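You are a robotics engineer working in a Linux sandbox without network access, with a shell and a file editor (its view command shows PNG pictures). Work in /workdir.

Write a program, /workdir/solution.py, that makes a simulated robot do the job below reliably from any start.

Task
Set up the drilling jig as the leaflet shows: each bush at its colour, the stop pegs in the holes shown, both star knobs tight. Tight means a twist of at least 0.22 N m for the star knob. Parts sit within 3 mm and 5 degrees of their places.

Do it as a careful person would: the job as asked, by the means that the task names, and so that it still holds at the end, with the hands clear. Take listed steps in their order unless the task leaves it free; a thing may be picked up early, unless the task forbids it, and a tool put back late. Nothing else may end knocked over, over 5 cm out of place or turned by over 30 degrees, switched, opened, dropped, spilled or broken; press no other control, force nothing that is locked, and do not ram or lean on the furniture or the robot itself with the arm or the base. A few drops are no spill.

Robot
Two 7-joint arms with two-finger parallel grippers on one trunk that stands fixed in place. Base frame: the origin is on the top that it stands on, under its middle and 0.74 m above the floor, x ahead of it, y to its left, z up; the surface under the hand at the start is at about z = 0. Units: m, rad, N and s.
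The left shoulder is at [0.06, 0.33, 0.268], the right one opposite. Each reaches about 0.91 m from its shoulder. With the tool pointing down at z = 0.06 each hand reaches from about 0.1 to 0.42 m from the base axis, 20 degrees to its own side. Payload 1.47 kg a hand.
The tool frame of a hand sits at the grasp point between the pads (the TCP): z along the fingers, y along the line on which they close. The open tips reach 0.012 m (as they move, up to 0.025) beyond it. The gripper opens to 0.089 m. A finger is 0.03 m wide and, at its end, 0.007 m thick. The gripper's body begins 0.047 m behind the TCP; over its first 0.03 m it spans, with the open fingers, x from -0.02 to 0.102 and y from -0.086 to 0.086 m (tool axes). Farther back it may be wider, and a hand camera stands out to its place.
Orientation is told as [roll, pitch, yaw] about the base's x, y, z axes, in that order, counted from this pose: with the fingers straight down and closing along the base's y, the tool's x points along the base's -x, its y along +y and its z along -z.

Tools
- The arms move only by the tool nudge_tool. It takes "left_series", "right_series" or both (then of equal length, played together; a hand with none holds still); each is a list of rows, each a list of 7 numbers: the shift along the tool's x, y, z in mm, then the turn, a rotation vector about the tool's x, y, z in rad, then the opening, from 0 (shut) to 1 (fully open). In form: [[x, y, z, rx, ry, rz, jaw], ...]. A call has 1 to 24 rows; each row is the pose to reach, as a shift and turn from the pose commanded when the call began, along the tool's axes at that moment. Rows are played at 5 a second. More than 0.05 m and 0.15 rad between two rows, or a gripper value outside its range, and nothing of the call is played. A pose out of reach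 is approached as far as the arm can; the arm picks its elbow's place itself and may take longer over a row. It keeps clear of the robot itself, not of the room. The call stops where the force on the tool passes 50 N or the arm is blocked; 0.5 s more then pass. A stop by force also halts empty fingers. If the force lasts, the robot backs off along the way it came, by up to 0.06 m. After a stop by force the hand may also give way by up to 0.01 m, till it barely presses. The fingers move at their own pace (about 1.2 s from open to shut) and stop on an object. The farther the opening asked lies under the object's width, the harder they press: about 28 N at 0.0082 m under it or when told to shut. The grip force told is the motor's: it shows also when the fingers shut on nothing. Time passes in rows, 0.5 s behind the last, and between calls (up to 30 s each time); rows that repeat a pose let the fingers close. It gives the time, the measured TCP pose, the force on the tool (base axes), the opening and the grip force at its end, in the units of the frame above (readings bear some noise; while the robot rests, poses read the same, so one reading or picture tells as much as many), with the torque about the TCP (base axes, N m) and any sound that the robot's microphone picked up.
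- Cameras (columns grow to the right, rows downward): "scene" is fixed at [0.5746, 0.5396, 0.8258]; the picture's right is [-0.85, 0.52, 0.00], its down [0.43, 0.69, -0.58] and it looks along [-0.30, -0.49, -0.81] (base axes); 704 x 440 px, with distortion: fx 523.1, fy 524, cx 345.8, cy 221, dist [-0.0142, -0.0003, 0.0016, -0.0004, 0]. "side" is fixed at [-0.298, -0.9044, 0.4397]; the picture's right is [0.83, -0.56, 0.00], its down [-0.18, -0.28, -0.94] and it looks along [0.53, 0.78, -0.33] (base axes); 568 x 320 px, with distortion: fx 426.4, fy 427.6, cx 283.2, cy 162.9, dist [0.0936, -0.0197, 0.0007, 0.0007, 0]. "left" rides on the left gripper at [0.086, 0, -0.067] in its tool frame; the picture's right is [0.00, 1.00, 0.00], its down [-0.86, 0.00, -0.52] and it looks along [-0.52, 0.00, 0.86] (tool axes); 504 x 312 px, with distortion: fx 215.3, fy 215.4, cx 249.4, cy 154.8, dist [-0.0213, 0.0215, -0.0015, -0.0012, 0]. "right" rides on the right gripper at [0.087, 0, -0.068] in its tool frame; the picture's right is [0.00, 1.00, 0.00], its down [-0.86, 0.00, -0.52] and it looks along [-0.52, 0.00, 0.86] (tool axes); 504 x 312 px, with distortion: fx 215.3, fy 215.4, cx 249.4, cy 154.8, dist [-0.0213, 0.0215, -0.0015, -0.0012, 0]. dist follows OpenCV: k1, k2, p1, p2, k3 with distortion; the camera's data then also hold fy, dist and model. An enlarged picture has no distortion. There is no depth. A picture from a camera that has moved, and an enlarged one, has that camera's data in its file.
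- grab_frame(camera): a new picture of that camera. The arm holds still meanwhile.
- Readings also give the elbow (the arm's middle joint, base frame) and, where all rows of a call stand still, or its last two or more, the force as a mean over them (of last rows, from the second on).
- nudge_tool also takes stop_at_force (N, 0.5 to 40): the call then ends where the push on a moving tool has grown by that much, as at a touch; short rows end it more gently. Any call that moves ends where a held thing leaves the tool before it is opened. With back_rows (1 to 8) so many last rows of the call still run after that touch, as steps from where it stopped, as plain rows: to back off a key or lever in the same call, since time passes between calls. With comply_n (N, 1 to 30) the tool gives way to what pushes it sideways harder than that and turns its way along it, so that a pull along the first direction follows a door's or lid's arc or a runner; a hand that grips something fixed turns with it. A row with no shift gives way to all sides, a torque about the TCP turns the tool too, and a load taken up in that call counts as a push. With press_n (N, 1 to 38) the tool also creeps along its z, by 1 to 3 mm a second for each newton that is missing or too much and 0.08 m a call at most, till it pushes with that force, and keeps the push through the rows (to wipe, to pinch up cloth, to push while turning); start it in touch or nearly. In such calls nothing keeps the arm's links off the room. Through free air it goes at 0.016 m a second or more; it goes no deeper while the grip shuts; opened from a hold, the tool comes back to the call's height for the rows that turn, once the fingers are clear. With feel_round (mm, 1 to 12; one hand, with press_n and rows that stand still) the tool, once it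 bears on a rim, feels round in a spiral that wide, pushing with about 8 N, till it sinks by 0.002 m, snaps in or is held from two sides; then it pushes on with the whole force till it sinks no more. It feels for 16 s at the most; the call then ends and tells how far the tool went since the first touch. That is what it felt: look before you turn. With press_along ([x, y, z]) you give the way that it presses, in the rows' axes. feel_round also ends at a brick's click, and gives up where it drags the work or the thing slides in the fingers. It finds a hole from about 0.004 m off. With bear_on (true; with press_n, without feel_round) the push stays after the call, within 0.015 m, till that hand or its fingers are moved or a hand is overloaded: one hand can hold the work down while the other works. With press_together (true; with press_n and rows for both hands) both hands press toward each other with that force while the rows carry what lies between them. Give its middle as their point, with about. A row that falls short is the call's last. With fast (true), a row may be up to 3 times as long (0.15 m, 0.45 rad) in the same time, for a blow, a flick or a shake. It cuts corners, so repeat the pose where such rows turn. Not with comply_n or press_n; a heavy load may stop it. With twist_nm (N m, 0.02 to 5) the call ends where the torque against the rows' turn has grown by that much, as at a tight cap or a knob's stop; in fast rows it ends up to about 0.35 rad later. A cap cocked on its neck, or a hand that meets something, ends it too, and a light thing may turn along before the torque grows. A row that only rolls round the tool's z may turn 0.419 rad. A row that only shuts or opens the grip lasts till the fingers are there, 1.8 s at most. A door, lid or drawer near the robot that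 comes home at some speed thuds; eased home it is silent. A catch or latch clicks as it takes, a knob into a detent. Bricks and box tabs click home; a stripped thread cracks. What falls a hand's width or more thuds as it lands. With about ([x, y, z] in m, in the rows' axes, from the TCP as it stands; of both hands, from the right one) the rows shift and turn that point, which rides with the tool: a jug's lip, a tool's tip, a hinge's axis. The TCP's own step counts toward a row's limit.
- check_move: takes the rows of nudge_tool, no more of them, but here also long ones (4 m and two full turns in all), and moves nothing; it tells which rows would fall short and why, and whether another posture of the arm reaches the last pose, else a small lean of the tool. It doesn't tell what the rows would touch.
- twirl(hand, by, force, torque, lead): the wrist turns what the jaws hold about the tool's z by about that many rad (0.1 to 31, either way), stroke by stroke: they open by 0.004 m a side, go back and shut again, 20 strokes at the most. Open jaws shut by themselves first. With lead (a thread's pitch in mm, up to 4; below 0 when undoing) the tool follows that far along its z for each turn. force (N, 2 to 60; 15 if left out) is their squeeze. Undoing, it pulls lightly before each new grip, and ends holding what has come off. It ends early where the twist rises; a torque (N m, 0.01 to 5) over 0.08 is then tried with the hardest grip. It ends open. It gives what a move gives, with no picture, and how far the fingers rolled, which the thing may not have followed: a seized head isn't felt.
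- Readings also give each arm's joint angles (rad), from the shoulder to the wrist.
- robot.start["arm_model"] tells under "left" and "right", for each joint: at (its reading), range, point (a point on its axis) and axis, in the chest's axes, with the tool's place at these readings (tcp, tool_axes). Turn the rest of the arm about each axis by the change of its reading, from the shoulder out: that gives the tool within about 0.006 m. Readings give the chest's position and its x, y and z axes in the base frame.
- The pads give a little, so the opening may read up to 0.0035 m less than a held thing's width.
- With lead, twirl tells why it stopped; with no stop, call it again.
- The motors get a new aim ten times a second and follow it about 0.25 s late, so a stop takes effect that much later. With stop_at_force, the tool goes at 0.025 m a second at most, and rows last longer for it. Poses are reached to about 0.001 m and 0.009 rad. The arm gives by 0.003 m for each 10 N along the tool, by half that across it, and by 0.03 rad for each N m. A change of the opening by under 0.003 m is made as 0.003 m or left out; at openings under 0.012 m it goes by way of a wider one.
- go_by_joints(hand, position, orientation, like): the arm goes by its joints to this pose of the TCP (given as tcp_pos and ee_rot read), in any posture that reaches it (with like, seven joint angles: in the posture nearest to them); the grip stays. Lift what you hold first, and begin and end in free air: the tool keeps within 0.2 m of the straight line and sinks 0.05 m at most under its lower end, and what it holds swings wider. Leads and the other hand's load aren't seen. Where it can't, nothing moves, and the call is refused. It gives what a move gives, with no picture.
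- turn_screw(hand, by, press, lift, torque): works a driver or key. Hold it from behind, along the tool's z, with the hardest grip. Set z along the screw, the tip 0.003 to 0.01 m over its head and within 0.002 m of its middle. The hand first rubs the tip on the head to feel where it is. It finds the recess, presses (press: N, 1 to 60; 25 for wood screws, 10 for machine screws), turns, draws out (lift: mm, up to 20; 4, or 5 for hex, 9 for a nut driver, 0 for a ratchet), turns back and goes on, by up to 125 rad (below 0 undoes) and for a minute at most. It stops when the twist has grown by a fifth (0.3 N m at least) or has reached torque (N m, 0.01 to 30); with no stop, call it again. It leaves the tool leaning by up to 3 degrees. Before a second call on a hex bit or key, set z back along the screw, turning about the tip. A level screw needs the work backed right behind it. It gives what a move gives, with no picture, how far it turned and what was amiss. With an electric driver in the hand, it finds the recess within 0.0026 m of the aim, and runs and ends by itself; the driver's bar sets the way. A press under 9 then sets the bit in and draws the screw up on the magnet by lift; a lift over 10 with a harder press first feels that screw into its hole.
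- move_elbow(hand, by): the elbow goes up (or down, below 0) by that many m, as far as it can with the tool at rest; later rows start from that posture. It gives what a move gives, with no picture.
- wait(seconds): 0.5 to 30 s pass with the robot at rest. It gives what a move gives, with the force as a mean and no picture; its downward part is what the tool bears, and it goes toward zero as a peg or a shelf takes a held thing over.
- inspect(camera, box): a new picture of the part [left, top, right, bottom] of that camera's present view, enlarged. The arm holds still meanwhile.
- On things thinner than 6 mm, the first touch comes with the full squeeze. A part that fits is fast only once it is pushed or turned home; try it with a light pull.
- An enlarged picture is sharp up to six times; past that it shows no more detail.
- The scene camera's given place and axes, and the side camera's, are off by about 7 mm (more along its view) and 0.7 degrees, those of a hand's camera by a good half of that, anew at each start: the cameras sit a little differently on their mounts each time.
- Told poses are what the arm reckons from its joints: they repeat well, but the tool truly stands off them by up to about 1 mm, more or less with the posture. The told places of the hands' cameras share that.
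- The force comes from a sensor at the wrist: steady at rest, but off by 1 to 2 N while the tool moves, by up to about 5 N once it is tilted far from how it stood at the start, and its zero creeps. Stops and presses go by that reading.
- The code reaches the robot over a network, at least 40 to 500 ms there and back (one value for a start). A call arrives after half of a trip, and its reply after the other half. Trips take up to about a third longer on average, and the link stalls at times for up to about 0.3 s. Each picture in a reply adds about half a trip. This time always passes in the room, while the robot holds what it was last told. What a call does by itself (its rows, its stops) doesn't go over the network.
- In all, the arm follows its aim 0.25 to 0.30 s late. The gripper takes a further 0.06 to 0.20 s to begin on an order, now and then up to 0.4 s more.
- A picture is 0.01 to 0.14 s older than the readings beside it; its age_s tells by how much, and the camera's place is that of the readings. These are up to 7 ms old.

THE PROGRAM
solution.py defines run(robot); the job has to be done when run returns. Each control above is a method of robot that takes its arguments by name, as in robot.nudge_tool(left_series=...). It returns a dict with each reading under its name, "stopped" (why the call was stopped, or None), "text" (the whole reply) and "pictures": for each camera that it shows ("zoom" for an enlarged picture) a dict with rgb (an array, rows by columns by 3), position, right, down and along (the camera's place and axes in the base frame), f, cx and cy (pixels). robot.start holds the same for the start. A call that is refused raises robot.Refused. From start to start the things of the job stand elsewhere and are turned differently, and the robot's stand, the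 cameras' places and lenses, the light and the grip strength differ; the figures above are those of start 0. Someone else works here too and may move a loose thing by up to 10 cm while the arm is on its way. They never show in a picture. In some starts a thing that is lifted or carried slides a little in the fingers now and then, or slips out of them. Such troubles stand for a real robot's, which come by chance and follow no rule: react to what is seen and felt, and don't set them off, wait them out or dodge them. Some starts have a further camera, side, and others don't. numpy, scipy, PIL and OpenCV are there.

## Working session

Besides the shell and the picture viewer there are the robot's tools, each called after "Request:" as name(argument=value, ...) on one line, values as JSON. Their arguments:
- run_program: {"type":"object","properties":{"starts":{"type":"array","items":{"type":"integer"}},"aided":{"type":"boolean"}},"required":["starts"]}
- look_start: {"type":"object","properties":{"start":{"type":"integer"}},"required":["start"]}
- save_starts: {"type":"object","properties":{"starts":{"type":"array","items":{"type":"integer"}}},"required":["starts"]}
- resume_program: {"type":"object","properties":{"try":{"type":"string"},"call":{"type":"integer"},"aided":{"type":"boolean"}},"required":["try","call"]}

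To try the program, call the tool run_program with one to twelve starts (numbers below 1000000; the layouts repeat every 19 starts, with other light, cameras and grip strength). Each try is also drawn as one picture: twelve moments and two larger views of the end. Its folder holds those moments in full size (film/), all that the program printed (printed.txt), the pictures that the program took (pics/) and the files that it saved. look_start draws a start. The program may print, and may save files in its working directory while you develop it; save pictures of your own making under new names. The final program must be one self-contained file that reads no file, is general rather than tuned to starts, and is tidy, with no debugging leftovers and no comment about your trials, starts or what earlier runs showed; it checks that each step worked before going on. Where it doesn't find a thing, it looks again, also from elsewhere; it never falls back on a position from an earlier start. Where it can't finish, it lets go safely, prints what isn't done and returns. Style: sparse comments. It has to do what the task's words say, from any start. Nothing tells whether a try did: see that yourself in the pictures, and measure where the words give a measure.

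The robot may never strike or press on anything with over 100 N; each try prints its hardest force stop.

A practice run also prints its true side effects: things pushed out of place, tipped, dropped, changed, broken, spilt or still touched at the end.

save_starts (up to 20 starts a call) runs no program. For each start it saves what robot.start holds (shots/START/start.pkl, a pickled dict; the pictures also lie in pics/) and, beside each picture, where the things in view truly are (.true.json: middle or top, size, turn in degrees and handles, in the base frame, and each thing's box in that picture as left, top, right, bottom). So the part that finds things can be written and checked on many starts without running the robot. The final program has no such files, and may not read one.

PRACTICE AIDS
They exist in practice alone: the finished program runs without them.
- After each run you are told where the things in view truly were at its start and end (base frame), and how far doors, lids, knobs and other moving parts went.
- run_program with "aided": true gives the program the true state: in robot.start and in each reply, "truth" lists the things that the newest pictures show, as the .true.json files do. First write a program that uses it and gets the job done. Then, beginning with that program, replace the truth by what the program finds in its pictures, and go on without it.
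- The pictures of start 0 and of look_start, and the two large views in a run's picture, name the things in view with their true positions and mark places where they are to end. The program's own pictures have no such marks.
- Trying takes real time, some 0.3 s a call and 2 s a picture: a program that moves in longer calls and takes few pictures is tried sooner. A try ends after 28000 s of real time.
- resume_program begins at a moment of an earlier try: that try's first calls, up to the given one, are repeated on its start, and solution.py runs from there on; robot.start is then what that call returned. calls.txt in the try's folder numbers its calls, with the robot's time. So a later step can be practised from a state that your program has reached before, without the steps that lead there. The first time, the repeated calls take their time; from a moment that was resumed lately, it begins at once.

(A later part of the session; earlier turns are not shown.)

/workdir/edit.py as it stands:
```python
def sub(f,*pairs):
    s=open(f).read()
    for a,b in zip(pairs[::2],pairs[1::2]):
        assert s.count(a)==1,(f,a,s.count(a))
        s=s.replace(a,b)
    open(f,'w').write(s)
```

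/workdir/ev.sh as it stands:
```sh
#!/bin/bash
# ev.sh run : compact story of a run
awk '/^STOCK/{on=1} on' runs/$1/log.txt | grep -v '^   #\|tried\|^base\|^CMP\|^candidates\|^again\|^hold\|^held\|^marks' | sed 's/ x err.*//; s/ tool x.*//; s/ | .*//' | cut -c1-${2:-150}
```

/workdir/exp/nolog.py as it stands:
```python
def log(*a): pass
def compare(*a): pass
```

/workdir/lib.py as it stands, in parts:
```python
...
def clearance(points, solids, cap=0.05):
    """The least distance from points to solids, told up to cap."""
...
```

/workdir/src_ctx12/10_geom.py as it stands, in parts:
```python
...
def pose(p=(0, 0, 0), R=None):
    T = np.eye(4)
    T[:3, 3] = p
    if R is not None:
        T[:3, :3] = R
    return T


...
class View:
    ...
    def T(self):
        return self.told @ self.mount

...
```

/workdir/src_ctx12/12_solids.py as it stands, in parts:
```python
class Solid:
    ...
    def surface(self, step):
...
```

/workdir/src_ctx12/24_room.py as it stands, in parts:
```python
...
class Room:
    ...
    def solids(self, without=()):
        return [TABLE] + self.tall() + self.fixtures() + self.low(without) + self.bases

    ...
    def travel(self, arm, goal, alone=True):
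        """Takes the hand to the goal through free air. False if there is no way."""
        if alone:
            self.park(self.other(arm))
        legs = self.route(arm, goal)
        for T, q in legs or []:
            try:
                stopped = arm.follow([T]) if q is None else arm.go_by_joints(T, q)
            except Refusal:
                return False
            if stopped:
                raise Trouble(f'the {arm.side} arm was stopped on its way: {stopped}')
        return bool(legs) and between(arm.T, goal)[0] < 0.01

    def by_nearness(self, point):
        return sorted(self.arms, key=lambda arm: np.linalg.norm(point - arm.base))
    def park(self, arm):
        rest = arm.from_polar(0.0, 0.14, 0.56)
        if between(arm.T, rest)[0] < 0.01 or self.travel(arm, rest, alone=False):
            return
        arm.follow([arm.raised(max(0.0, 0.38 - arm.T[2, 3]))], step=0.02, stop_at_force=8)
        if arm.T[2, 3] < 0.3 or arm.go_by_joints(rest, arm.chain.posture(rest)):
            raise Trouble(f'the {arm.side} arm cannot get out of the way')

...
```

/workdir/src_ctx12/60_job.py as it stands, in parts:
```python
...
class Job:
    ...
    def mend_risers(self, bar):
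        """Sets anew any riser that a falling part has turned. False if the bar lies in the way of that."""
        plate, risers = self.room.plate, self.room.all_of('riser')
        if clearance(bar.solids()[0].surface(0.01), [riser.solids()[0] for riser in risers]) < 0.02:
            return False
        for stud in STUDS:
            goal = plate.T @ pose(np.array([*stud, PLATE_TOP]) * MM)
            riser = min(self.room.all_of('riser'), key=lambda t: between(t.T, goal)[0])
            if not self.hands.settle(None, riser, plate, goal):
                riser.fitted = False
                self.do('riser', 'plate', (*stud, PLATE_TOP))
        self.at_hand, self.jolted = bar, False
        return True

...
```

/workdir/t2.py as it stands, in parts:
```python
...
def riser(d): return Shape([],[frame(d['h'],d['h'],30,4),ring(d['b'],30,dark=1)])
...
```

View /workdir/runs/033_start238/film.png

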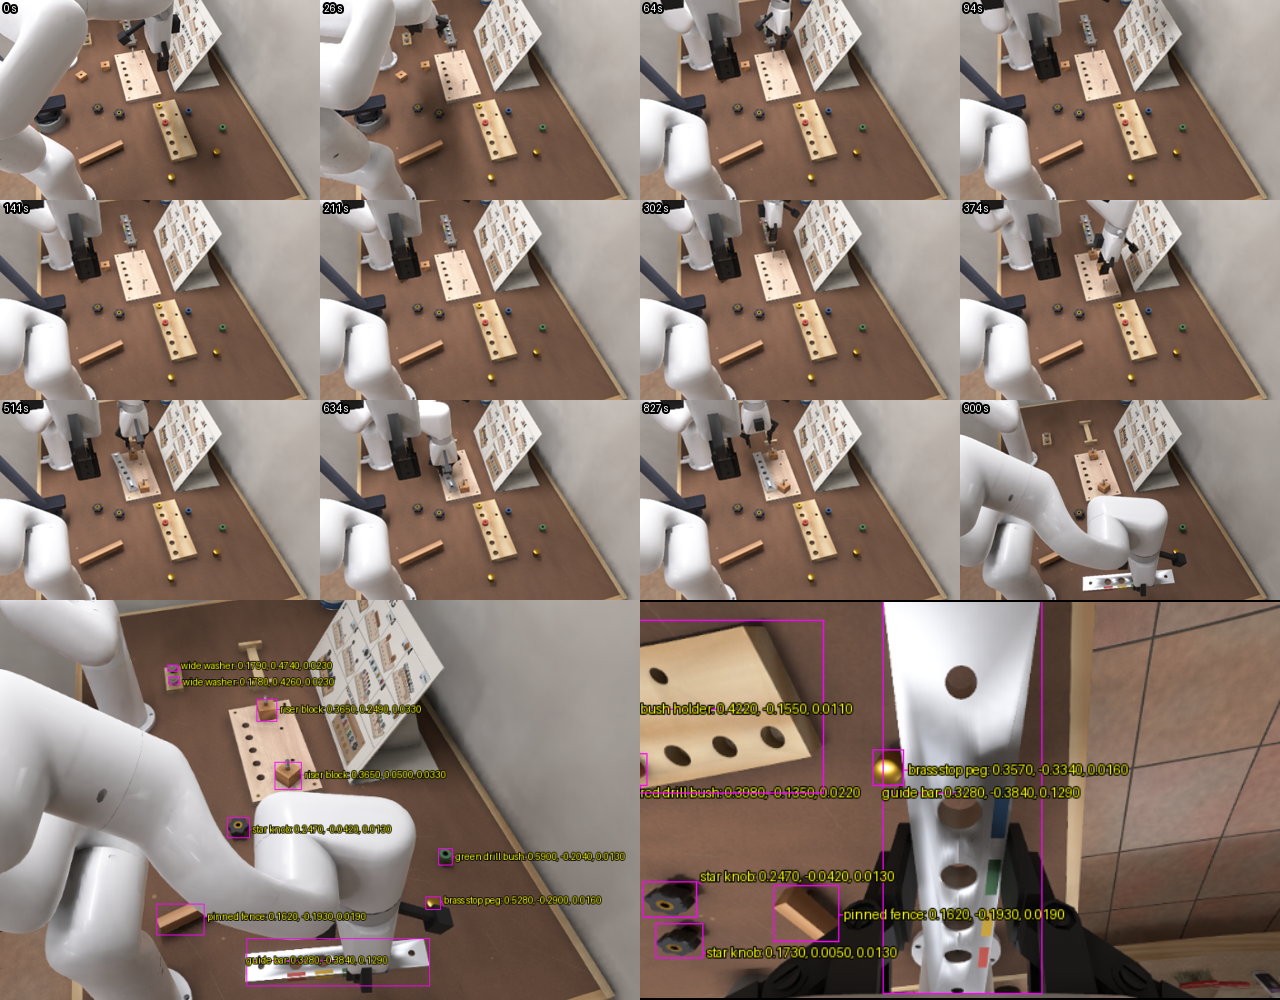

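```bash
cd /workdir && cat runs/032_start238/printed.txt | sort | uniq -c; grep -n 'passed\|overload\|blocked\|50 N\|too high\|backed' runs/032_start238/log.txt | cut -c1-330 | head; echo; ./ev.sh 032_start238 170 | head -90
```

```text
      1 Not done: everything
      1 Stopped: the guide bar could not be put in its place.
      1 Trying again: dropped for practice.
      2 Trying again: no grip on the guide bar can be reached.
      1 Trying again: the fingers met something on their way to the riser block.
      2 Trying again: the guide bar could not be lifted.
      1 Trying again: the guide bar had to be drawn into the open.
     10 Trying again: there is no place to set the guide bar down.

STOCK [(-42, 80), (-42, -40)] []
STEP riser (10, 100, 18.0) 0
plans riser 37 0.44 l g0.43 lean0.00 gap50 r0.218 tw0.5
TROUBLE the fingers met something on their way to the riser block
STEP riser (10, 100, 18.0) 1
FOUND riser 0.91 [251.3   275.546  15.   ] tilt 0 yaw 1
plans riser 48 0.48 l g0.30 lean0.15 gap50 r0.201 tw0.3
worth 37.6 37.6 0.71 0.71
>> probe riser [-0.413  0.279  0.546] depth 54.5
>> in riser [-0.613  0.279  0.646] 0.5
>> seen riser 0.93 0.67 [ 0.157 -0.054 -0.01 ] 0.7 0.2
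STEP riser (10, -100, 18.0) 0
plans riser 21 0.69 r g0.23 lean0.00 gap50 r0.520 tw-2.4
   !! refused go_by_joints go_by_joints was refused: it found no way there; nothing moved
worth 33.6 35.4 0.69 0.7
>> probe riser [0.217 0.266 0.115] depth 54.9
>> in riser [0.117 0.366 0.115] 0.1
>> seen riser 0.93 0.63 [ 0.046  0.077 -0.169] 0.3 0.3
TURNED riser [0.365 0.25  0.033]
STEP bar (10, 0, 48) 0
>> seen riser 0.82 0.66 [ 0.304 -0.506 -0.044] 2.6 30.0
STEP riser (10, 100, 18.0) 0
>> seen riser 0.8 0.66 [ 0.285 -0.514  0.01 ] 2.5 30.0
plans riser 12 0.01 l g0.00 lean0.00 gap50 r0.316 tw0.8
worth 35.4 35.3 0.67 0.67
>> probe riser [0.041 0.128 0.097] depth 54.9
>> in riser [0.041 0.128 0.197] 0.1
>> seen riser 0.79 0.63 [0.109 0.077 0.145] 0.6 -0.4
>> seen riser 0.7 0.61 [-0.09  -0.065 -0.212] 0.6 -0.3
plans bar 8 0.11 l g0.00 lean0.00 gap52 r0.343 tw-2.0
worth 98.1 98.1 0.8 0.8
DROPPED bar
TROUBLE dropped for practice
STEP bar (10, 0, 48) 1
FOUND bar 0.87 [330.94  168.241  37.015] tilt 90 yaw -3
plans bar 0 
TROUBLE no grip on the guide bar can be reached
STEP bar (10, 0, 48) 2
plans bar 0 
TROUBLE no grip on the guide bar can be reached
STEP bar (10, 0, 48) 3
plans bar 0 
>> dragged [-34.971   1.418  -0.   ] [-35.526   1.758  -1.474]
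TROUBLE the guide bar had to be drawn into the open
STEP bar (10, 0, 48) 4
FOUND bar 0.97 [311.083 171.214  25.   ] tilt 180 yaw 0
plans bar 76 3.84 l g0.22 lean3.14 gap52 r0.285 tw-1.1
worth 135.6 136.0 0.92 0.92
>> set down [-0.073 -0.039  0.195]
STEP bar (10, 0, 48) 5
plans bar 76 3.83 l g0.22 lean3.14 gap52 r0.311 tw-0.9
TROUBLE the guide bar could not be lifted
STEP bar (10, 0, 48) 6
FOUND bar 0.96 [309.925 171.554  25.   ] tilt 180 yaw 1
plans bar 89 4.07 l g0.12 lean3.14 gap52 r0.311 tw2.2
worth 135.6 137.2 0.93 0.93
>> set down [-0.091 -0.189 -0.129]
STEP bar (10, 0, 48) 7
plans bar 89 3.83 l g0.22 lean3.14 gap52 r0.283 tw-1.1
worth 140.5 140.6 0.92 0.92
>> set down [-0.156  0.709 -0.178]
STEP bar (10, 0, 48) 8
plans bar 89 3.83 l g0.22 lean3.14 gap52 r0.283 tw-1.1
TROUBLE the guide bar could not be lifted
STEP bar (10, 0, 48) 9
FOUND bar 0.97 [307.423 170.667  25.   ] tilt 180 yaw -176
plans bar 94 3.83 l g0.22 lean3.14 gap52 r0.280 tw-1.0
worth 136.1 137.4 0.92 0.93
>> set down [0.202 0.511 0.137]
STEP bar (10, 0, 48) 10
plans bar 94 3.96 l g0.22 lean3.14 gap52 r0.280 tw2.1
worth 129.2 129.2 0.93 0.93
meeting 0.78 [0.26  0.801 0.024] [ 0.03   0.012 -1.848]
   !! refused go_by_joints go_by_joints was refused: it found no way there; nothing moved
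   !! refused go_by_joints go_by_joints was refused: it found no way there; nothing moved
   !! refused go_by_joints go_by_joints was refused: it found no way there; nothing moved
   !! refused go_by_joints go_by_joints was refused: it found no way there; nothing moved
   !! refused go_by_joints go_by_joints was refused: it found no way there; nothing moved
   !! refused go_by_joints go_by_joints was refused: it found no way there; nothing moved
   !! refused go_by_joints go_by_joints was refused: it found no way there; nothing moved
   !! refused go_by_joints go_by_joints was refused: it found no way there; nothing moved
   !! refused go_by_joints go_by_joints was refused: it found no way there; nothing moved
TROUBLE there is no place to set the guide bar down
STEP bar (10, 0, 48) 11
   !! refused go_by_joints go_by_joints was refused: it found no way there; nothing moved
   !! refused go_by_joints go_by_joints was refused: it found no way there; nothing moved
   !! refused go_by_joints go_by_joints was refused: it found no way there; nothing moved
   !! refused go_by_joints go_by_joints was refused: it found no way there; nothing moved
   !! refused go_by_joints go_by_joints was refused: it found no way there; nothing moved
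   !! refused go_by_joints go_by_joints was refused: it found no way there; nothing moved
```

```bash
cd /workdir && grep -c . runs/032_start238/calls.txt; grep -v 'nudge_tool$\|go_by_joints$\|grab_frame$\|inspect$\|check_move$\|wait$' runs/032_start238/calls.txt runs/033_start238/calls.txt | head; grep -h 'N;\|force' runs/028_start265/log.txt | grep -v 'stop_at_force' | cut -c1-400 | head -5
```

```text
511
   #349 l twirl 38.8s t=530.0 0 {'by': 12.0, 'force': 20, 'torque': 0.4, 'lead': 1.25} p [315.5 100.4 101.4] F [-0.2  0.  -0.2] gap 55.5 fingers rolled: 12.008 | strokes: 5
   #352 l twirl 38.6s t=578.5 0 {'by': 12.0, 'force': 20, 'torque': 0.4, 'lead': 1.25} p [315.1 100.   99.6] F [ 0.1  0.4 -0.4] gap 58.8 fingers rolled: 12.008 | strokes: 5
   #355 l twirl 39.6s t=626.6 0 {'by': 12.0, 'force': 20, 'torque': 0.4, 'lead': 1.25} p [315.1  99.9  97.3] F [ 0.   0.2 -0.3] gap 51.6 fingers rolled: 12.008 | strokes: 5
   #358 l twirl 33.1s t=649.2 0 {'by': 12.0, 'force': 20, 'torque': 0.4, 'lead': 1.25} p [314.8 100.7  97.2] F [-0.5 -0.1 -0.3] gap 58.8 fingers rolled: 1.326 | strokes: 3 | stopped: the twist at the wrist rose to the torque asked for
   #361 l twirl 24.0s t=665.8 0 {'by': 12.0, 'force': 20, 'torque': 0.4, 'lead': 1.25} p [314.8 100.1  97.1] F [-0.1  0.2 -0.5] gap 58.4 fingers rolled: 0.017 | strokes: 2 | stopped: the twist at the wrist rose to the torque asked for
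```

```bash
cd /workdir && grep -B7 -A7 'could not be lifted' runs/032_start238/log.txt | cut -c1-260; cat > exp/e10.py <<'EOF'
def run(robot):
    print(robot.wait(seconds=0.5)['text'])
EOF
./mk exp/nolog.py exp/e10.py
```

```text
again bar 0.97 [0.115 0.191 0.   ] 0.1
marks ('green', 'red', 'yellow', 'blue') 0.01 0.0
   #339 l nudge_tool 3.1s t=630.4 13 {'stop_at_force': 5} p [310.6 146.5  45.4] F [ 0.3 -0.4  0.4] gap 52.5 
   #340 l nudge_tool 1.9s t=632.2 2  p [310.3 146.6  45.2] F [-1.   0.2  2. ] gap 38.1 
   #341 l picture 81 pick.note_hold zoom 1.0
hold bar 0.95 0.96 [-0.756  0.537 -0.035] [ 0.058 -0.002  0.034]
   #343 l nudge_tool 2.1s t=635.0 5 {'stop_at_force': 35} p [311.4 145.9  77.9] F [ 0.7 -0.5  0.6] gap 26.4 stopped in row 4 (left hand): the held thing left the tool [=meas]
TROUBLE the guide bar could not be lifted
   #344 l wait 0.9s t=636.5 0 {'seconds': 0.7} p [311.4 146.   77.9] F [ 0.6 -0.4  0.5] gap 26.4 
   #345 l nudge_tool 0.8s t=637.7 2  p [311.4 146.   77.9] F [ 0.7 -0.4  0.5] gap 26.4 
   #346 l nudge_tool 0.8s t=639.3 2  p [311.4 146.   77.8] F [ 0.6 -0.4  0.5] gap 44.5 
   #348 l nudge_tool 2.0s t=643.4 8 {'stop_at_force': 10} p [311.1 146.8 153.3] F [ 0.7 -0.4  0.5] gap 44.5 
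   #349 r wait 0.7s t=645.0 0 {'seconds': 0.7} p [ 200.  -329.7  560.5] F [0.1 0.3 0. ] gap 88.8 
   #350 r nudge_tool 0.6s t=646.2 2  p [ 200.  -329.7  560.5] F [ 0.   0.3 -0.1] gap 88.8 
STEP bar (10, 0, 48) 6
--
marks ('green', 'blue', 'red', 'yellow') 0.01 0.0
   #401 l nudge_tool 3.2s t=742.5 13 {'stop_at_force': 5} p [309.  196.9  45.1] F [ 0.2 -0.1  0.5] gap 52.5 
   #402 l nudge_tool 2.1s t=744.2 2  p [308.8 196.8  45.5] F [-0.4 -0.4  1.6] gap 38.1 
   #403 l picture 91 pick.note_hold zoom 1.0
hold bar 0.91 0.94 [-0.583  0.914 -0.047] [ 0.12  -0.015  0.157]
   #405 l nudge_tool 3.2s t=747.8 5 {'stop_at_force': 35} p [310.2 197.1  95.7] F [ 0.2 -0.3 -2.6] gap 38.1 
   #406 l nudge_tool 1.4s t=749.3 2  p [310.2 197.1 135.6] F [ 0.7 -0.6  0.5] gap 26.4 stopped in row 2 (left hand): the held thing left the tool [=meas]
TROUBLE the guide bar could not be lifted
   #407 l wait 0.7s t=750.8 0 {'seconds': 0.7} p [310.2 197.1 135.5] F [ 0.7 -0.4  0.3] gap 26.4 
   #408 l nudge_tool 0.7s t=752.0 2  p [310.2 197.1 135.5] F [ 0.5 -0.6  0.5] gap 26.4 
   #409 l nudge_tool 0.8s t=753.6 2  p [310.2 197.1 135.5] F [ 0.6 -0.5  0.4] gap 44.5 
   #411 l nudge_tool 2.0s t=757.8 8 {'stop_at_force': 10} p [310.2 197.3 210.8] F [ 0.4 -0.4  0.4] gap 44.5 
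   #412 r wait 0.8s t=759.3 0 {'seconds': 0.7} p [ 200.  -329.7  560.5] F [-0.1  0.3 -0.1] gap 88.8 
   #413 r nudge_tool 0.7s t=760.5 2  p [ 200.  -329.7  560.5] F [-0.1  0.4 -0.2] gap 88.8 
STEP bar (10, 0, 48) 9
2336 solution.py
```

Request:
resume_program(try="032_start238", call=465)

```text
start 238: the program ran to its end; ended at 869 s after 1 calls; force stops 0; side effects: jig bar is still touched; picture: runs/034_start238/film.png
truly, at the start (base frame, m): pinned fence middle [0.162, -0.193, 0.019], turned 14.0 degrees; red drill bush middle [0.398, -0.135, 0.022], turned -90.0 degrees; yellow drill bush middle [0.398, -0.055, 0.022], turned -90.0 degrees; green drill bush middle [0.59, -0.204, 0.013], turned -125.0 degrees; blue drill bush middle [0.499, -0.102, 0.013], turned 101.0 degrees; guide bar middle [0.38, 0.45, 0.027], turned -92.0 degrees; riser block middle [0.237, 0.227, 0.015], turned 88.0 degrees; wide washer middle [0.179, 0.474, 0.023], turned -92.0 degrees; brass stop peg middle [0.528, -0.29, 0.016], turned -148.0 degrees; riser block middle [0.131, 0.191, 0.015], turned -148.0 degrees; wide washer middle [0.178, 0.426, 0.023], turned -92.0 degrees; brass stop peg middle [0.357, -0.334, 0.016], turned 145.0 degrees; star knob middle [0.173, 0.005, 0.013], turned 107.0 degrees; star knob middle [0.247, -0.042, 0.013], turned -76.0 degrees; leaflet middle [0.591, 0.219, 0.133], turned -93.0 degrees; bush holder middle [0.422, -0.155, 0.011], turned -90.0 degrees
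truly, at the end (base frame, m): pinned fence middle [0.162, -0.193, 0.019], turned 14.0 degrees; red drill bush middle [0.398, -0.135, 0.022], turned -90.0 degrees; yellow drill bush middle [0.398, -0.055, 0.022], turned -90.0 degrees; green drill bush middle [0.59, -0.204, 0.013], turned -125.0 degrees; blue drill bush middle [0.499, -0.102, 0.013], turned 101.0 degrees; guide bar middle [0.299, -0.007, 0.302], turned 11.0 degrees; wide washer middle [0.179, 0.474, 0.023], turned -92.0 degrees; brass stop peg middle [0.528, -0.29, 0.016], turned -148.0 degrees; riser block middle [0.365, 0.05, 0.033], turned -55.0 degrees; wide washer middle [0.178, 0.426, 0.023], turned -92.0 degrees; brass stop peg middle [0.357, -0.334, 0.016], turned 145.0 degrees; star knob middle [0.173, 0.005, 0.013], turned 107.0 degrees; star knob middle [0.247, -0.042, 0.013], turned -76.0 degrees; bush holder middle [0.422, -0.155, 0.011], turned -90.0 degrees; leaflet middle [0.591, 0.219, 0.133], turned -93.0 degrees
time_s: 868.5
left_tcp_pos: [0.1998, 0.3296, 0.5601]
left_ee_rot: [0.004, -0.002, 3.142]
left_contact_force: [0.4, -0.4, 0.4]
left_mean force: [0.48, -0.32, 0.51]
left_ft_torque: [0.07, 0.05, 0.0]
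left_finger_gap: 0.0496
left_grip_force: 0.1
left_joint angles: [0.002, -0.695, -0.003, 1.564, 0.003, 2.274, 0.002]
left_elbow: [-0.0871, 0.3302, 0.527]
right_tcp_pos: [0.2995, -0.0238, 0.3245]
right_ee_rot: [-1.613, 1.525, 3.066]
right_contact_force: [1.3, 0.2, -0.2]
right_mean force: [1.29, 0.08, -0.28]
right_ft_torque: [-0.03, -0.02, 0.21]
right_finger_gap: 0.0381
right_grip_force: 27.9
right_joint angles: [0.068, -0.634, 0.236, 2.896, 1.868, 1.438, -2.229]
right_elbow: [-0.0729, -0.327, 0.5338]
chest position: [-0.0002, -0.0, 0.2679]
chest axes: [[1.0, 0.0, 0.0], [0.0, 1.0, 0.0], [0.0, 0.0, 1.0]]
stops so far: 1, the hardest at 132 N
```

```bash
cd /workdir; grep -o 'stopped.*' runs/032_start238/log.txt | sed 's/row [0-9]*/row N/' | sort | uniq -c; echo; cat runs/0{24,25,26,27,28,31,32}_*/log.txt | grep -o 'stopped.*' | sed 's/row [0-9]*/row N/; s/left\|right//; s/[0-9.]\+/N/g' | sort | uniq -c | sort -rn | cut -c1-250; echo; paste <(cut -d' ' -f1,2,4 runs/032_start238/calls.txt | head -465) <(cut -d' ' -f2 runs/033_start238/calls.txt | head -465) | awk '{d=$4-$2; if ((d-p)>0.45 || (p-d)>0.45) print $0, d-p; p=d}'
```

```text
      2 stopped in row N (left hand): the held thing left the tool [=meas]
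      8 stopped in row N (left hand): touch [line]
      1 stopped in row N (right hand): touch [line]

    892 stopped in row N ( hand): touch [line]
     96 stopped: the twist at the wrist rose to the torque asked for
     27 stopped in row N ( hand): the held thing left the tool [=meas]
     16 stopped in row N ( hand): sank [=meas]
     10 stopped on its way: stopped ( hand): the held thing left the tool; the commanded pose is now the measured one
     10 stopped ( hand): the held thing left the tool [=meas]
      5 stopped on its way: stopped in row N ( hand): the held thing left the tool; the commanded pose is now the measured one
      2 stopped in row N ( hand): the force on the tool passed its limit at N N (the readings are from after the stop) [=meas]

186 376.6 nudge_tool	375.5 -0.7
187 378.9 nudge_tool	378.6 0.8
189 385.8 nudge_tool	383.2 -2.3
190 387.8 nudge_tool	384.5 -0.7
197 397.1 nudge_tool	394.6 0.8
203 407.0 nudge_tool	403.9 -0.7
204 408.4 nudge_tool	406.3 1
245 473.6 go_by_joints	472.0 0.6
247 479.4 go_by_joints	478.6 0.8
259 497.1 go_by_joints	497.1 0.7
264 501.4 nudge_tool	502.1 0.8
314 586.9 go_by_joints	587.3 -0.7
322 600.6 nudge_tool	601.9 0.9
329 613.0 nudge_tool	613.5 -0.7
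343 635.0 nudge_tool	636.6 0.8
405 747.8 nudge_tool	748.1 -0.9
419 773.6 go_by_joints	773.0 -0.7
421 780.9 go_by_joints	781.0 0.8
```

```bash
cd /workdir && grep -n '#18[0-9] \|#19[0-9] ' runs/032_start238/log.txt | cut -c1-250; grep -l 'passed its limit' runs/0{24,25,26,27,28,31,32}_*/log.txt; grep -h -B12 -A6 'passed its limit' runs/028_start265/log.txt runs/024_start171/log.txt | cut -c1-250
```

```text
338:   #181 l nudge_tool 1.5s t=370.5 2  p [139.4 178.3 149.4] F [ 0.2 -0.2 -0.1] gap 36.0 
339:   #182 l go_by_joints 3.2s t=373.3 0  p [368.   50.4 152.6] F [0.3 0.2 0.8] gap 36.0 q [ 0.74  0.09 -0.1   2.13  0.21  1.16  0.54] 
340:   #184 l picture 55 bring.has_slid zoom 2.3
343:   #185 l picture 56 bring.bring zoom 2.1
345:   #186 l nudge_tool 1.9s t=376.6 1  p [369.   50.1 147.1] F [ 0.4 -0.2  0.7] gap 36.0 
346:   #187 l nudge_tool 2.5s t=378.9 4 {'stop_at_force': 4} p [369.6  50.4 110.3] F [ 0.2 -0.1  0.5] gap 36.0 
347:   #188 l nudge_tool 1.1s t=380.1 2  p [369.6  50.4 110.5] F [ 0.3 -0.1  0.6] gap 36.0 
348:   #189 l nudge_tool 6.0s t=385.8 24 {'stop_at_force': 3} p [369.   50.8  63.8] F [ 0.5 -0.1  1. ] gap 36.0 
349:   #190 l nudge_tool 2.3s t=387.8 6 {'stop_at_force': 3} p [369.2  50.8  52.5] F [ 0.3 -0.2  0.8] gap 36.0 
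350:   #191 l nudge_tool 1.2s t=389.0 2  p [369.2  50.8  52.3] F [-0.2  0.2  3.5] gap 36.0 
351:   #192 l nudge_tool 1.4s t=390.2 2  p [369.3  50.7  52.2] F [-1.3  0.7  6.1] gap 36.0 
352:   #193 l nudge_tool 1.5s t=391.4 2  p [369.4  50.5  52.2] F [-2.5  2.4  9.7] gap 36.0 
354:   #194 l nudge_tool 1.5s t=392.6 2  p [369.3  50.6  52.2] F [0.1 0.2 1.4] gap 36.0 
356:   #195 l nudge_tool 1.1s t=394.1 2  p [369.3  50.6  52.2] F [ 0.3 -0.1  1. ] gap 43.2 
357:   #196 l nudge_tool 1.2s t=396.1 3 {'stop_at_force': 6} p [378.1  51.1  81.8] F [0.4 0.2 0.3] gap 43.2 
358:   #197 l nudge_tool 0.8s t=397.1 1  p [389.6  51.7 118.7] F [0.1 0.  0.9] gap 43.2 
359:   #198 l nudge_tool 1.0s t=399.0 2  p [390.1  51.3 119.2] F [ 0.2 -0.2  0.9] gap 66.4 
360:   #199 l picture 57 settle.find_in_seat zoom 1.5
runs/024_start171/log.txt
runs/028_start265/log.txt
   #325 l nudge_tool 2.0s t=459.8 3 {'stop_at_force': 35} p [152.4 -61.1  58.9] F [-0.3  0.3 -0.7] gap 34.4 
   #326 l nudge_tool 1.1s t=460.7 2  p [152.6 -61.1  98.4] F [ 0.   0.2 -0.4] gap 34.4 
   #328 l nudge_tool 1.1s t=461.9 2  p [152.1 -60.7 150.1] F [ 0.   0.1 -0.5] gap 34.4 
   #329 l go_by_joints 2.1s t=464.1 0  p [316.1  99.2 152. ] F [-0.3  0.1 -0.7] gap 34.4 q [ 0.72 -0.31  0.02  2.58  0.    0.88 -0.31] 
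   #331 l picture 83 bring.has_slid zoom 2.6
held knob 0.81 [-0.108 -0.032  0.131] [ 0.021  0.103 -0.127] across 0.04 along 0.17
   #332 l picture 84 advance.bring zoom 1.7
base 0.95 [ 0.361 -0.227  0.033] 0.09
   #333 l nudge_tool 1.5s t=466.0 1  p [316.1  99.2 146.7] F [-0.1 -0.1 -0.4] gap 34.4 
   #334 l nudge_tool 2.1s t=468.1 4 {'stop_at_force': 4} p [315.6  99.8 109.6] F [-0.4  0.  -0.4] gap 34.4 
   #335 l nudge_tool 0.8s t=469.1 2  p [315.9  99.7 109.8] F [-0.2  0.2 -0.5] gap 34.4 
   #336 l nudge_tool 0.7s t=469.9 1 {'stop_at_force': 6} p [315.9  99.7 109.8] F [-0.2  0.1 -0.5] gap 34.4 
   #337 l nudge_tool 1.2s t=471.1 3 {'stop_at_force': 3} p [314.8 100.6 104.9] F [ 3.4 -0.4 -6.1] gap 34.4 stopped in row 3 (left hand): the force on the tool passed its limit at 50 N (the readings are from after the stop) [=meas]
   #338 l nudge_tool 1.1s t=472.1 2  p [314.2 100.4 107.1] F [ 7.9  0.9 -3.8] gap 34.4 
   #339 l nudge_tool 1.3s t=473.1 2  p [315.5 100.7 105.4] F [-0.7 -0.1 -0.5] gap 34.4 
   #340 l nudge_tool 1.0s t=474.1 2  p [315.6 100.5 105.3] F [-3.9  0.   2.7] gap 34.4 
   #341 l nudge_tool 0.9s t=475.1 2  p [315.6 100.4 105.3] F [-1.9  0.8  2.6] gap 34.4 
   #342 l nudge_tool 0.9s t=476.1 2  p [315.4 100.2 105.2] F [-0.5  1.9  4.1] gap 34.4 
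>> probe knob [-0.63   0.511 -1.501] x err -0.76 y err 0.29
--
   #362 l nudge_tool 2.7s t=566.9 3 {'stop_at_force': 35} p [ 140.3 -138.9   58.8] F [ 0.6 -0.4 -0.8] gap 34.3 
   #363 l nudge_tool 1.9s t=567.9 2  p [ 139.7 -138.1   98.4] F [ 0.8 -0.3 -0.6] gap 34.3 
   #365 l nudge_tool 1.7s t=569.1 2  p [ 139.8 -137.6  150.6] F [ 0.8 -0.2 -0.9] gap 34.3 
   #366 l go_by_joints 3.9s t=571.5 0  p [315.7  99.  152. ] F [ 0.8 -0.5 -0.8] gap 34.3 q [ 0.73 -0.31  0.01  2.58 -0.01  0.88 -0.3 ] 
   #368 l picture 84 bring.has_slid zoom 2.6
held knob 0.81 [-0.179 -0.035  0.184] [-0.032 -0.096 -0.191] across 0.04 along 0.26
   #369 l picture 85 advance.bring zoom 1.7
base 0.98 [ 0.447 -0.118 -0.006] 0.07
   #370 l nudge_tool 2.3s t=573.5 1  p [315.4  99.6 146.5] F [ 0.5  0.  -0.6] gap 34.3 
   #371 l nudge_tool 3.3s t=575.6 4 {'stop_at_force': 4} p [316.1  99.6 109.7] F [ 0.7 -0.1 -0.6] gap 34.3 
   #372 l nudge_tool 1.3s t=576.6 2  p [316.   99.6 109.9] F [ 0.6 -0.4 -0.7] gap 34.3 
   #373 l nudge_tool 1.2s t=577.5 1 {'stop_at_force': 6} p [316.   99.6 109.9] F [ 0.6 -0.3 -0.6] gap 34.3 
   #374 l nudge_tool 1.8s t=578.7 3 {'stop_at_force': 3} p [313.6 100.6 105.8] F [ 0.5 -0.3 -0.8] gap 35.3 stopped in row 3 (left hand): the force on the tool passed its limit at 50 N (the readings are from after the stop) [=meas]
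   #375 l nudge_tool 1.6s t=579.7 2  p [313.6 100.7 105.9] F [ 0.8 -0.4 -0.6] gap 35.3 
   #376 l nudge_tool 1.5s t=580.8 2  p [314.3 100.6 105.4] F [ 2.6  0.4 -0.2] gap 34.3 
   #377 l nudge_tool 1.6s t=581.8 2  p [314.3 100.6 105.4] F [0.9 1.1 2.4] gap 34.3 
   #378 l nudge_tool 1.7s t=582.9 2  p [314.3 100.6 105.4] F [-0.1  2.1  4.8] gap 34.3 
>> probe knob [-1.255  0.885 -1.226] x err -1.4 y err 0.64
   #379 l nudge_tool 4.1s t=585.2 8 {'twist_nm': 0.4} p [315.  100.8 105.1] F [3.5 2.8 3.9] gap 34.3 q [ 0.8  -0.21 -0.05  2.66 -0.05  0.71 -1.06] 
```

Request:
resume_program(try="032_start238", call=189)

```text
start 238: the program ran to its end; ended at 385 s after 1 calls; force stops 0; side effects: jig riser is still touched; picture: runs/035_start238/film.png
truly, at the start (base frame, m): pinned fence middle [0.162, -0.193, 0.019], turned 14.0 degrees; red drill bush middle [0.398, -0.135, 0.022], turned -90.0 degrees; yellow drill bush middle [0.398, -0.055, 0.022], turned -90.0 degrees; green drill bush middle [0.59, -0.204, 0.013], turned -125.0 degrees; blue drill bush middle [0.499, -0.102, 0.013], turned 101.0 degrees; guide bar middle [0.38, 0.45, 0.027], turned -92.0 degrees; riser block middle [0.237, 0.227, 0.015], turned 88.0 degrees; wide washer middle [0.179, 0.474, 0.023], turned -92.0 degrees; brass stop peg middle [0.528, -0.29, 0.016], turned -148.0 degrees; riser block middle [0.131, 0.191, 0.015], turned -148.0 degrees; wide washer middle [0.178, 0.426, 0.023], turned -92.0 degrees; brass stop peg middle [0.357, -0.334, 0.016], turned 145.0 degrees; star knob middle [0.173, 0.005, 0.013], turned 107.0 degrees; star knob middle [0.247, -0.042, 0.013], turned -76.0 degrees; leaflet middle [0.591, 0.219, 0.133], turned -93.0 degrees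; bush holder middle [0.422, -0.155, 0.011], turned -90.0 degrees
truly, at the end (base frame, m): pinned fence middle [0.162, -0.193, 0.019], turned 14.0 degrees; red drill bush middle [0.398, -0.135, 0.022], turned -90.0 degrees; yellow drill bush middle [0.398, -0.055, 0.022], turned -90.0 degrees; green drill bush middle [0.59, -0.204, 0.013], turned -125.0 degrees; blue drill bush middle [0.499, -0.102, 0.013], turned 101.0 degrees; guide bar middle [0.38, 0.45, 0.027], turned -92.0 degrees; riser block middle [0.365, 0.25, 0.033], turned 90.0 degrees; wide washer middle [0.179, 0.474, 0.023], turned -92.0 degrees; brass stop peg middle [0.528, -0.29, 0.016], turned -148.0 degrees; riser block middle [0.366, 0.05, 0.07], turned -90.0 degrees; wide washer middle [0.178, 0.426, 0.023], turned -92.0 degrees; brass stop peg middle [0.357, -0.334, 0.016], turned 145.0 degrees; star knob middle [0.173, 0.005, 0.013], turned 107.0 degrees; star knob middle [0.247, -0.042, 0.013], turned -76.0 degrees; bush holder middle [0.422, -0.155, 0.011], turned -90.0 degrees; leaflet middle [0.591, 0.219, 0.133], turned -93.0 degrees
time_s: 384.5
left_tcp_pos: [0.3694, 0.0501, 0.0897]
left_ee_rot: [0.007, -0.304, -3.138]
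left_contact_force: [0.2, 0.1, 0.8]
left_mean force: [0.32, -0.03, 0.91]
left_ft_torque: [-0.02, -0.02, 0.0]
left_finger_gap: 0.036
left_grip_force: 28.3
left_joint angles: [0.621, 0.206, 0.026, 2.192, 0.218, 0.997, 0.51]
left_elbow: [0.15, 0.2641, 0.5437]
right_tcp_pos: [0.2002, -0.3304, 0.5601]
right_ee_rot: [-0.002, 0.002, -3.14]
right_contact_force: [0.1, 0.4, 0.0]
right_mean force: [0.05, 0.36, 0.09]
right_ft_torque: [-0.08, 0.01, 0.0]
right_finger_gap: 0.0888
right_grip_force: 0.1
right_joint angles: [-0.002, -0.698, -0.002, 1.567, 0.002, 2.271, -0.003]
right_elbow: [-0.0879, -0.33, 0.5258]
chest position: [-0.0002, -0.0, 0.2679]
chest axes: [[1.0, 0.0, 0.0], [0.0, 1.0, 0.0], [0.0, 0.0, 1.0]]
```

```bash
cd /workdir && cat > ed.py <<'EOF'
from edit import sub
sub('src/60_job.py', """        if clearance(bar.solids()[0].surface(0.01), [riser.solids()[0] for riser in risers]) < 0.02:
            return False
""", """        near = clearance(bar.solids()[0].surface(0.01), [riser.solids()[0] for riser in risers]) < 0.02
        if near and not self.hands.planner.used_spots:
            return False
""")
sub('src/60_job.py', "False if the bar lies in the way of that.", "False if the bar should be moved off first.")
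sub('src/24_room.py', """            except Refusal:
                return False
            if stopped:""", """            except Refusal:
                if not alone or arm.T[2, 2] < -0.6:
                    return False
                # A hand that points sideways finds its way more easily from the rest pose.
                self.park(arm)
                return self.travel(arm, goal)
            if stopped:""")
EOF
python3 ed.py && grep -n 'log(\|compare(' src/*.py | cut -c1-110; python3 -c "import pyflakes" ; cat src/00_head.py src/10_geom.py src/12_solids.py
```

```text
src/22_arm.py:179:        log('aligned', self.side, fixed * 1e3, riding * 1e3)
src/32_find.py:3:# Relative to the bench top: log(R/G), log(B/G), the darkest and the brightest log level; the
src/32_find.py:16:    logs = np.log(smooth_of(view) + 8)
src/40_eyes.py:53:    log('marks', best[1], round(best[0], 2), round(best[0] - second[0], 2))
src/40_eyes.py:96:                log('calibrated', arm.side, len(views), arm.mount[:3, 3] * 1e3, np.degrees(t
src/40_eyes.py:110:                log('leaflet', apply(T, [0.0965, 0, 0]), np.degrees(yaw_of(T)) - 90, score)
src/40_eyes.py:127:                log('plan', score, (inv(expected) @ T)[:3, 3] * 1e3, blueness)
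src/40_eyes.py:191:                log('      tried', kind, round(merit, 2), round(score, 2), apply(T, SHAPES[
src/40_eyes.py:238:        log('again', thing.kind, round(score, 2), (T - was)[:3, 3] * 1e3, round(np.degrees(
src/40_eyes.py:275:        log('candidates', kind, [(round(m, 2), (p * 1e3).round().tolist()) for m, p in best
src/40_eyes.py:292:        log('FOUND', thing.kind, round(thing.score, 2), thing.middle * 1e3, 'tilt', round(n
src/50_grips.py:159:        log('plans', thing.kind, len(found), ' | '.join(f'{c:.2f} {a.side[0]} g{g.cost:.2f
src/52_hands.py:79:            log('hold', thing.kind, round(score, 2), round(better, 2), (now - was) * 1e3, n
src/52_hands.py:106:        log('worth', round(worth(near), 1), round(worth(far), 1), round(near[1], 2), round
src/52_hands.py:112:        log('held', thing.kind, round(most, 2), moved * 1e3, np.degrees(turn_of(now[:3, :3
src/52_hands.py:144:                log('>> set down', (arm.T - at)[:3, 3] * 1e3)
src/52_hands.py:165:                log('>> dragged', way * 1e3, (arm.T - at)[:3, 3] * 1e3)
src/52_hands.py:203:        log('meeting', round(score, 2), (thing.T - giver.T @ giver.grasp)[:3, 3] * 1e3, np
src/54_fitter.py:41:        log('base', round(score, 2), (seen - T)[:3, 3] * 1e3, round(np.degrees(yaw_of(seen
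src/54_fitter.py:93:        log('>> probe', kind, (arm.T - at)[:3, 3] * 1e3, 'depth', round((entry - above) * 
src/54_fitter.py:102:            log('>> in', kind, (arm.T - at)[:3, 3] * 1e3, round(above * 1e3, 1), 'x err',
src/54_fitter.py:113:            log('>> probe knob', (arm.T - at)[:3, 3] * 1e3, 'x err', round((arm.T - at)[:
src/54_fitter.py:131:                log('>> twirl', reply['stopped'], reply.get('fingers rolled'), (arm.T @ a
src/54_fitter.py:171:                log('>> pressed', thing.kind, round(above * 1e3, 1), (arm.T - at)[:3, 3] 
src/54_fitter.py:204:            log('>> seen', kind, round(score, 2), round(painted(view, thing.shape, T)[0],
src/60_job.py:28:        log('STOCK', pegs, eyes.missing()); compare(room, room.arms[0].robot.start)
src/60_job.py:135:            log('STEP', kind, place, attempt)
src/60_job.py:143:                print(f'Trying again: {trouble}.'); log('TROUBLE', trouble)
src/60_job.py:174:            print(f'Stopped: {trouble}.'); log('STOPPED', trouble)
"""Sets up the drilling jig as its leaflet shows. Lengths are in metres, poses are 4x4 matrices."""
import functools
import itertools

import cv2
import numpy as np
from scipy import ndimage
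from scipy.optimize import least_squares
from scipy.spatial.transform import Rotation

MM = 1e-3
X, Y, Z = np.eye(3)
DOWN = np.diag([-1.0, 1.0, -1.0])
# ---------------------------------------------------------------- geometry

def unit(v):
    v = np.asarray(v, float)
    return v / (np.linalg.norm(v, axis=-1, keepdims=True) + 1e-12)


def wrap(angle, period=2 * np.pi):
    return (angle + period / 2) % period - period / 2


def turn(vector):
    return cv2.Rodrigues(np.asarray(vector, float))[0]


def turn_of(R):
    return Rotation.from_matrix(R).as_rotvec()


def pose(p=(0, 0, 0), R=None):
    T = np.eye(4)
    T[:3, 3] = p
    if R is not None:
        T[:3, :3] = R
    return T


def flat_pose(x, y, z, yaw=0.0):
    return pose((x, y, z), turn(Z * yaw))


def inv(T):
    return pose(-T[:3, :3].T @ T[:3, 3], T[:3, :3].T)


def apply(T, points):
    return np.asarray(points, float) @ T[:3, :3].T + T[:3, 3]


def shifted(T, by):
    return pose(T[:3, 3] + by, T[:3, :3])


def backed(T, by):
    """A tool pose drawn back along its own axis."""
    return shifted(T, -by * T[:3, 2])


def yaw_of(T):
    return np.arctan2(T[1, 0], T[0, 0])


def tilt_of(T):
    return np.arccos(np.clip(T[2, 2], -1, 1))


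def between(A, B):
    """Distance and angle between two poses."""
    return np.linalg.norm(B[:3, 3] - A[:3, 3]), np.linalg.norm(turn_of(A[:3, :3].T @ B[:3, :3]))


def blend(A, B, s):
    return pose(A[:3, 3] + s * (B[:3, 3] - A[:3, 3]), A[:3, :3] @ turn(s * turn_of(A[:3, :3].T @ B[:3, :3])))


def tool_down(yaw, pitch=0.0):
    return turn(Z * yaw) @ turn(Y * pitch) @ DOWN


class View:
    """A picture with its camera. The camera's pose is the told one times the mount's correction."""

    def __init__(self, data, mount=None, hue=None):
        self.rgb = np.asarray(data['rgb'])
        self.height, self.width = self.rgb.shape[:2]
        u, _, vt = np.linalg.svd(np.column_stack([data['right'], data['down'], data['along']]))
        self.told = pose(data['position'], u @ vt)
        self.mount = np.eye(4) if mount is None else mount
        self.f = np.array([data['f'], data.get('fy', data['f'])])
        self.centre = np.array([data['cx'], data['cy']], float)
        self.dist = np.asarray(data.get('dist', np.zeros(5)), float)
        self.hue, self.screens, self.maps = hue, [], {}

    @property
    def T(self):
        return self.told @ self.mount

    def _distort(self, n):
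        k1, k2, p1, p2, k3 = self.dist
        x, y = n[..., 0], n[..., 1]
        r2 = np.minimum(x * x + y * y, 2.5)
        g = 1 + r2 * (k1 + r2 * (k2 + r2 * k3))
        return np.stack([x * g + 2 * p1 * x * y + p2 * (r2 + 2 * x * x),
                         y * g + p1 * (r2 + 2 * y * y) + 2 * p2 * x * y], -1)

    def project(self, points):
        c = apply(inv(self.T), points)
        n = c[..., :2] / np.maximum(c[..., 2:], 1e-4)
        return (self._distort(n) if self.dist.any() else n) * self.f + self.centre

    def rays(self, pixels):
        seen = (np.asarray(pixels, float) - self.centre) / self.f
        n = seen
        for _ in range(6 if self.dist.any() else 0):
            n = n + seen - self._distort(n)
        return unit(np.concatenate([n, np.ones(n.shape[:-1] + (1,))], -1) @ self.T[:3, :3].T)

    def on_level(self, pixels, z):
        d, eye = self.rays(pixels), self.T[:3, 3]
        return eye + d * ((z - eye[2]) / np.minimum(d[..., 2:], -1e-3))

    def inside(self, pixels, margin=0):
        return ((pixels >= margin) & (pixels <= np.array([self.width, self.height]) - 1 - margin)).all(-1)
class Solid:
    """A box, or a cylinder along its z (round)."""

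    def __init__(self, T, half, round=False):
        self.T, self.half, self.round = T, np.asarray(half, float), round

    def moved(self, T):
        return Solid(T @ self.T, self.half, self.round)

    def distance(self, points):
        p = (points - self.T[:3, 3]) @ self.T[:3, :3]
        if self.round:
            d = np.stack([np.hypot(p[..., 0], p[..., 1]), np.abs(p[..., 2])], -1) - self.half[1:]
        else:
            d = np.abs(p) - self.half
        return np.linalg.norm(np.maximum(d, 0), axis=-1) + np.minimum(d.max(-1), 0)

    def hides(self, eye, points, grow=0.0):
        back = inv(self.T)
        o = apply(back, eye)
        d = apply(back, points) - o
        d[np.abs(d) < 1e-9] = 1e-9
        half = self.half + grow
        a, b = (-half - o) / d, (half - o) / d
        enter, leave = np.minimum(a, b).max(-1), np.maximum(a, b).min(-1)
        if self.round:
            dd = (d[..., :2] ** 2).sum(-1)
            mid = -(d[..., :2] @ o[:2]) / dd
            room = mid ** 2 - (o[:2] @ o[:2] - half[0] ** 2) / dd
            span = np.where(room > 0, np.sqrt(np.abs(room)), -1)
            enter, leave = np.maximum(enter, mid - span), np.minimum(leave, mid + span)
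        return (enter < leave) & (enter < 1) & (leave > 0)

    def surface(self, step):
        along = [np.linspace(-h, h, max(2, int(2 * h / step) + 2)) for h in self.half]
        if self.round:
            angles = np.linspace(0, 2 * np.pi, max(10, int(6.3 * self.half[0] / step)), endpoint=False)
            rim = self.half[0] * np.column_stack([np.cos(angles), np.sin(angles)])
            p = np.array([[*xy, z] for z in along[2] for xy in rim] + [[0, 0, z] for z in along[2][[0, -1]]])
        else:
            p = np.stack(np.meshgrid(*along), -1).reshape(-1, 3)
            p = p[(np.abs(p) > self.half - 1e-9).any(1)]
        return apply(self.T, p)

    def faces(self):
        """Points well inside the faces, and their normals."""
        if self.round:
            out = [np.array([np.cos(a), np.sin(a), 0]) for a in np.arange(12) * np.pi / 6]
            rows = [(0.8 * o + s * Z, s * Z) for o in out for s in (-1, 1)] + [(o, o) for o in out]
        else:
            steps = [np.linspace(-0.8, 0.8, int(np.clip(h / 0.012 + 2, 2, 6))) for h in self.half]
            rows = [(p, s * np.eye(3)[k]) for k in range(3) for s in (-1, 1)
                    for p in itertools.product(*steps[:k], [s], *steps[k + 1:])]
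        points, normals = map(np.array, zip(*rows))
        return apply(self.T, points * self.half), normals @ self.T[:3, :3].T


def box(x, y, z):
    """A box from its three ranges in mm."""
    r = np.array([x, y, z], float) * MM
    return Solid(pose(r.mean(1)), np.abs(r[:, 1] - r[:, 0]) / 2)


def rod(radius, z, at=(0, 0)):
    """An upright cylinder, in mm."""
    return Solid(pose(np.array([*at, (z[0] + z[1]) / 2]) * MM), np.array([radius, radius, (z[1] - z[0]) / 2]) * MM, True)


def outline(corners, step, dark=0, closed=True):
    """Edge samples (point, tangent, dark) along a polygon in mm; dark is 1 where its inside is the darker side."""
    c = np.array(corners, float) * MM
    rows = []
    for a, b in zip(c, np.roll(c, -1, 0) if closed else c[1:]):
        n = max(1, round(np.linalg.norm(b - a) / (step * MM)))
        rows += [[*(a + (b - a) * (i + 0.5) / n), *unit(b - a), dark] for i in range(n)]
    return np.array(rows)


def ring(radius, z, at=(0, 0), dark=0, n=36):
    a = (np.arange(n) + 0.5) * 2 * np.pi / n
    c, s = np.cos(a), np.sin(a)
    return np.column_stack([(at[0] + radius * c) * MM, (at[1] + radius * s) * MM, np.full(n, z * MM),
                            -s, c, np.zeros(n), np.full(n, dark)])


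def frame(half_x, half_y, z, step, dark=0):
    return outline([(-half_x, -half_y, z), (half_x, -half_y, z), (half_x, half_y, z), (-half_x, half_y, z)], step, dark)


def posts(half_x, half_y, z, step):
    return np.vstack([outline([(i * half_x, j * half_y, z[0]), (i * half_x, j * half_y, z[1])], step, closed=False)
                      for i in (-1, 1) for j in (-1, 1)])


class Shape:
    """A part's solids and edges in its own frame. Barrels are rods whose outlines show; the coat bears the paint."""

    def __init__(self, paint, solids, edges, barrels=(), coat=None, from_below=None):
        self.paint, self.solids, self.barrels = paint, solids, barrels
        self.edges, self.from_below = np.vstack(edges), np.vstack(from_below or edges)
        self.faces, self.middle = (coat or solids[0]).faces(), solids[0].T[:3, 3]
        self.hull = np.vstack([s.surface(0.005 if s.round else 1) for s in solids] + [e[:, :3] for e in from_below or ()])
        self.radius = np.linalg.norm(self.hull - self.middle, axis=1).max()

    def faces_seen(self, T, eye):
        """Painted points in sight, and weights that favour the well lit ones."""
        points, normals = apply(T, self.faces[0]), self.faces[1] @ T[:3, :3].T
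        weights = (unit(eye - points) * normals).sum(1) * (0.15 + np.maximum(normals[:, 2], 0))
        return points[weights > 0.01], weights[weights > 0.01]

    def seen_from(self, eye):
        rows = [self.edges if eye[2] > self.middle[2] else self.from_below]
        for b in self.barrels:
            to_eye, r = (eye - b.T[:3, 3])[:2], b.half[0]
            if np.linalg.norm(to_eye) > 3 * r:
                swing = np.arccos(r / np.linalg.norm(to_eye))
                for a in np.arctan2(to_eye[1], to_eye[0]) + np.array([-swing, swing]):
                    line = np.array([[*(b.T[:3, 3] + [r * np.cos(a), r * np.sin(a), z]), 0, 0, 1, 0]
                                     for z in np.linspace(-0.8, 0.8, 7) * b.half[2]])
                    before_body = b.T[:2, 3].any() and self.solids[0].hides(eye, 2 * line[:, :3] - eye)[3]
                    rows += [line] * (not before_body)
        rows = np.vstack(rows)
        for s in self.solids:
            rows = rows[~s.hides(eye, rows[:, :3], -0.15 * MM)]
        return rowsTraceback (most recent call last):
  File "<string>", line 1, in <module>
    import pyflakes
ModuleNotFoundError: No module named 'pyflakes'
```

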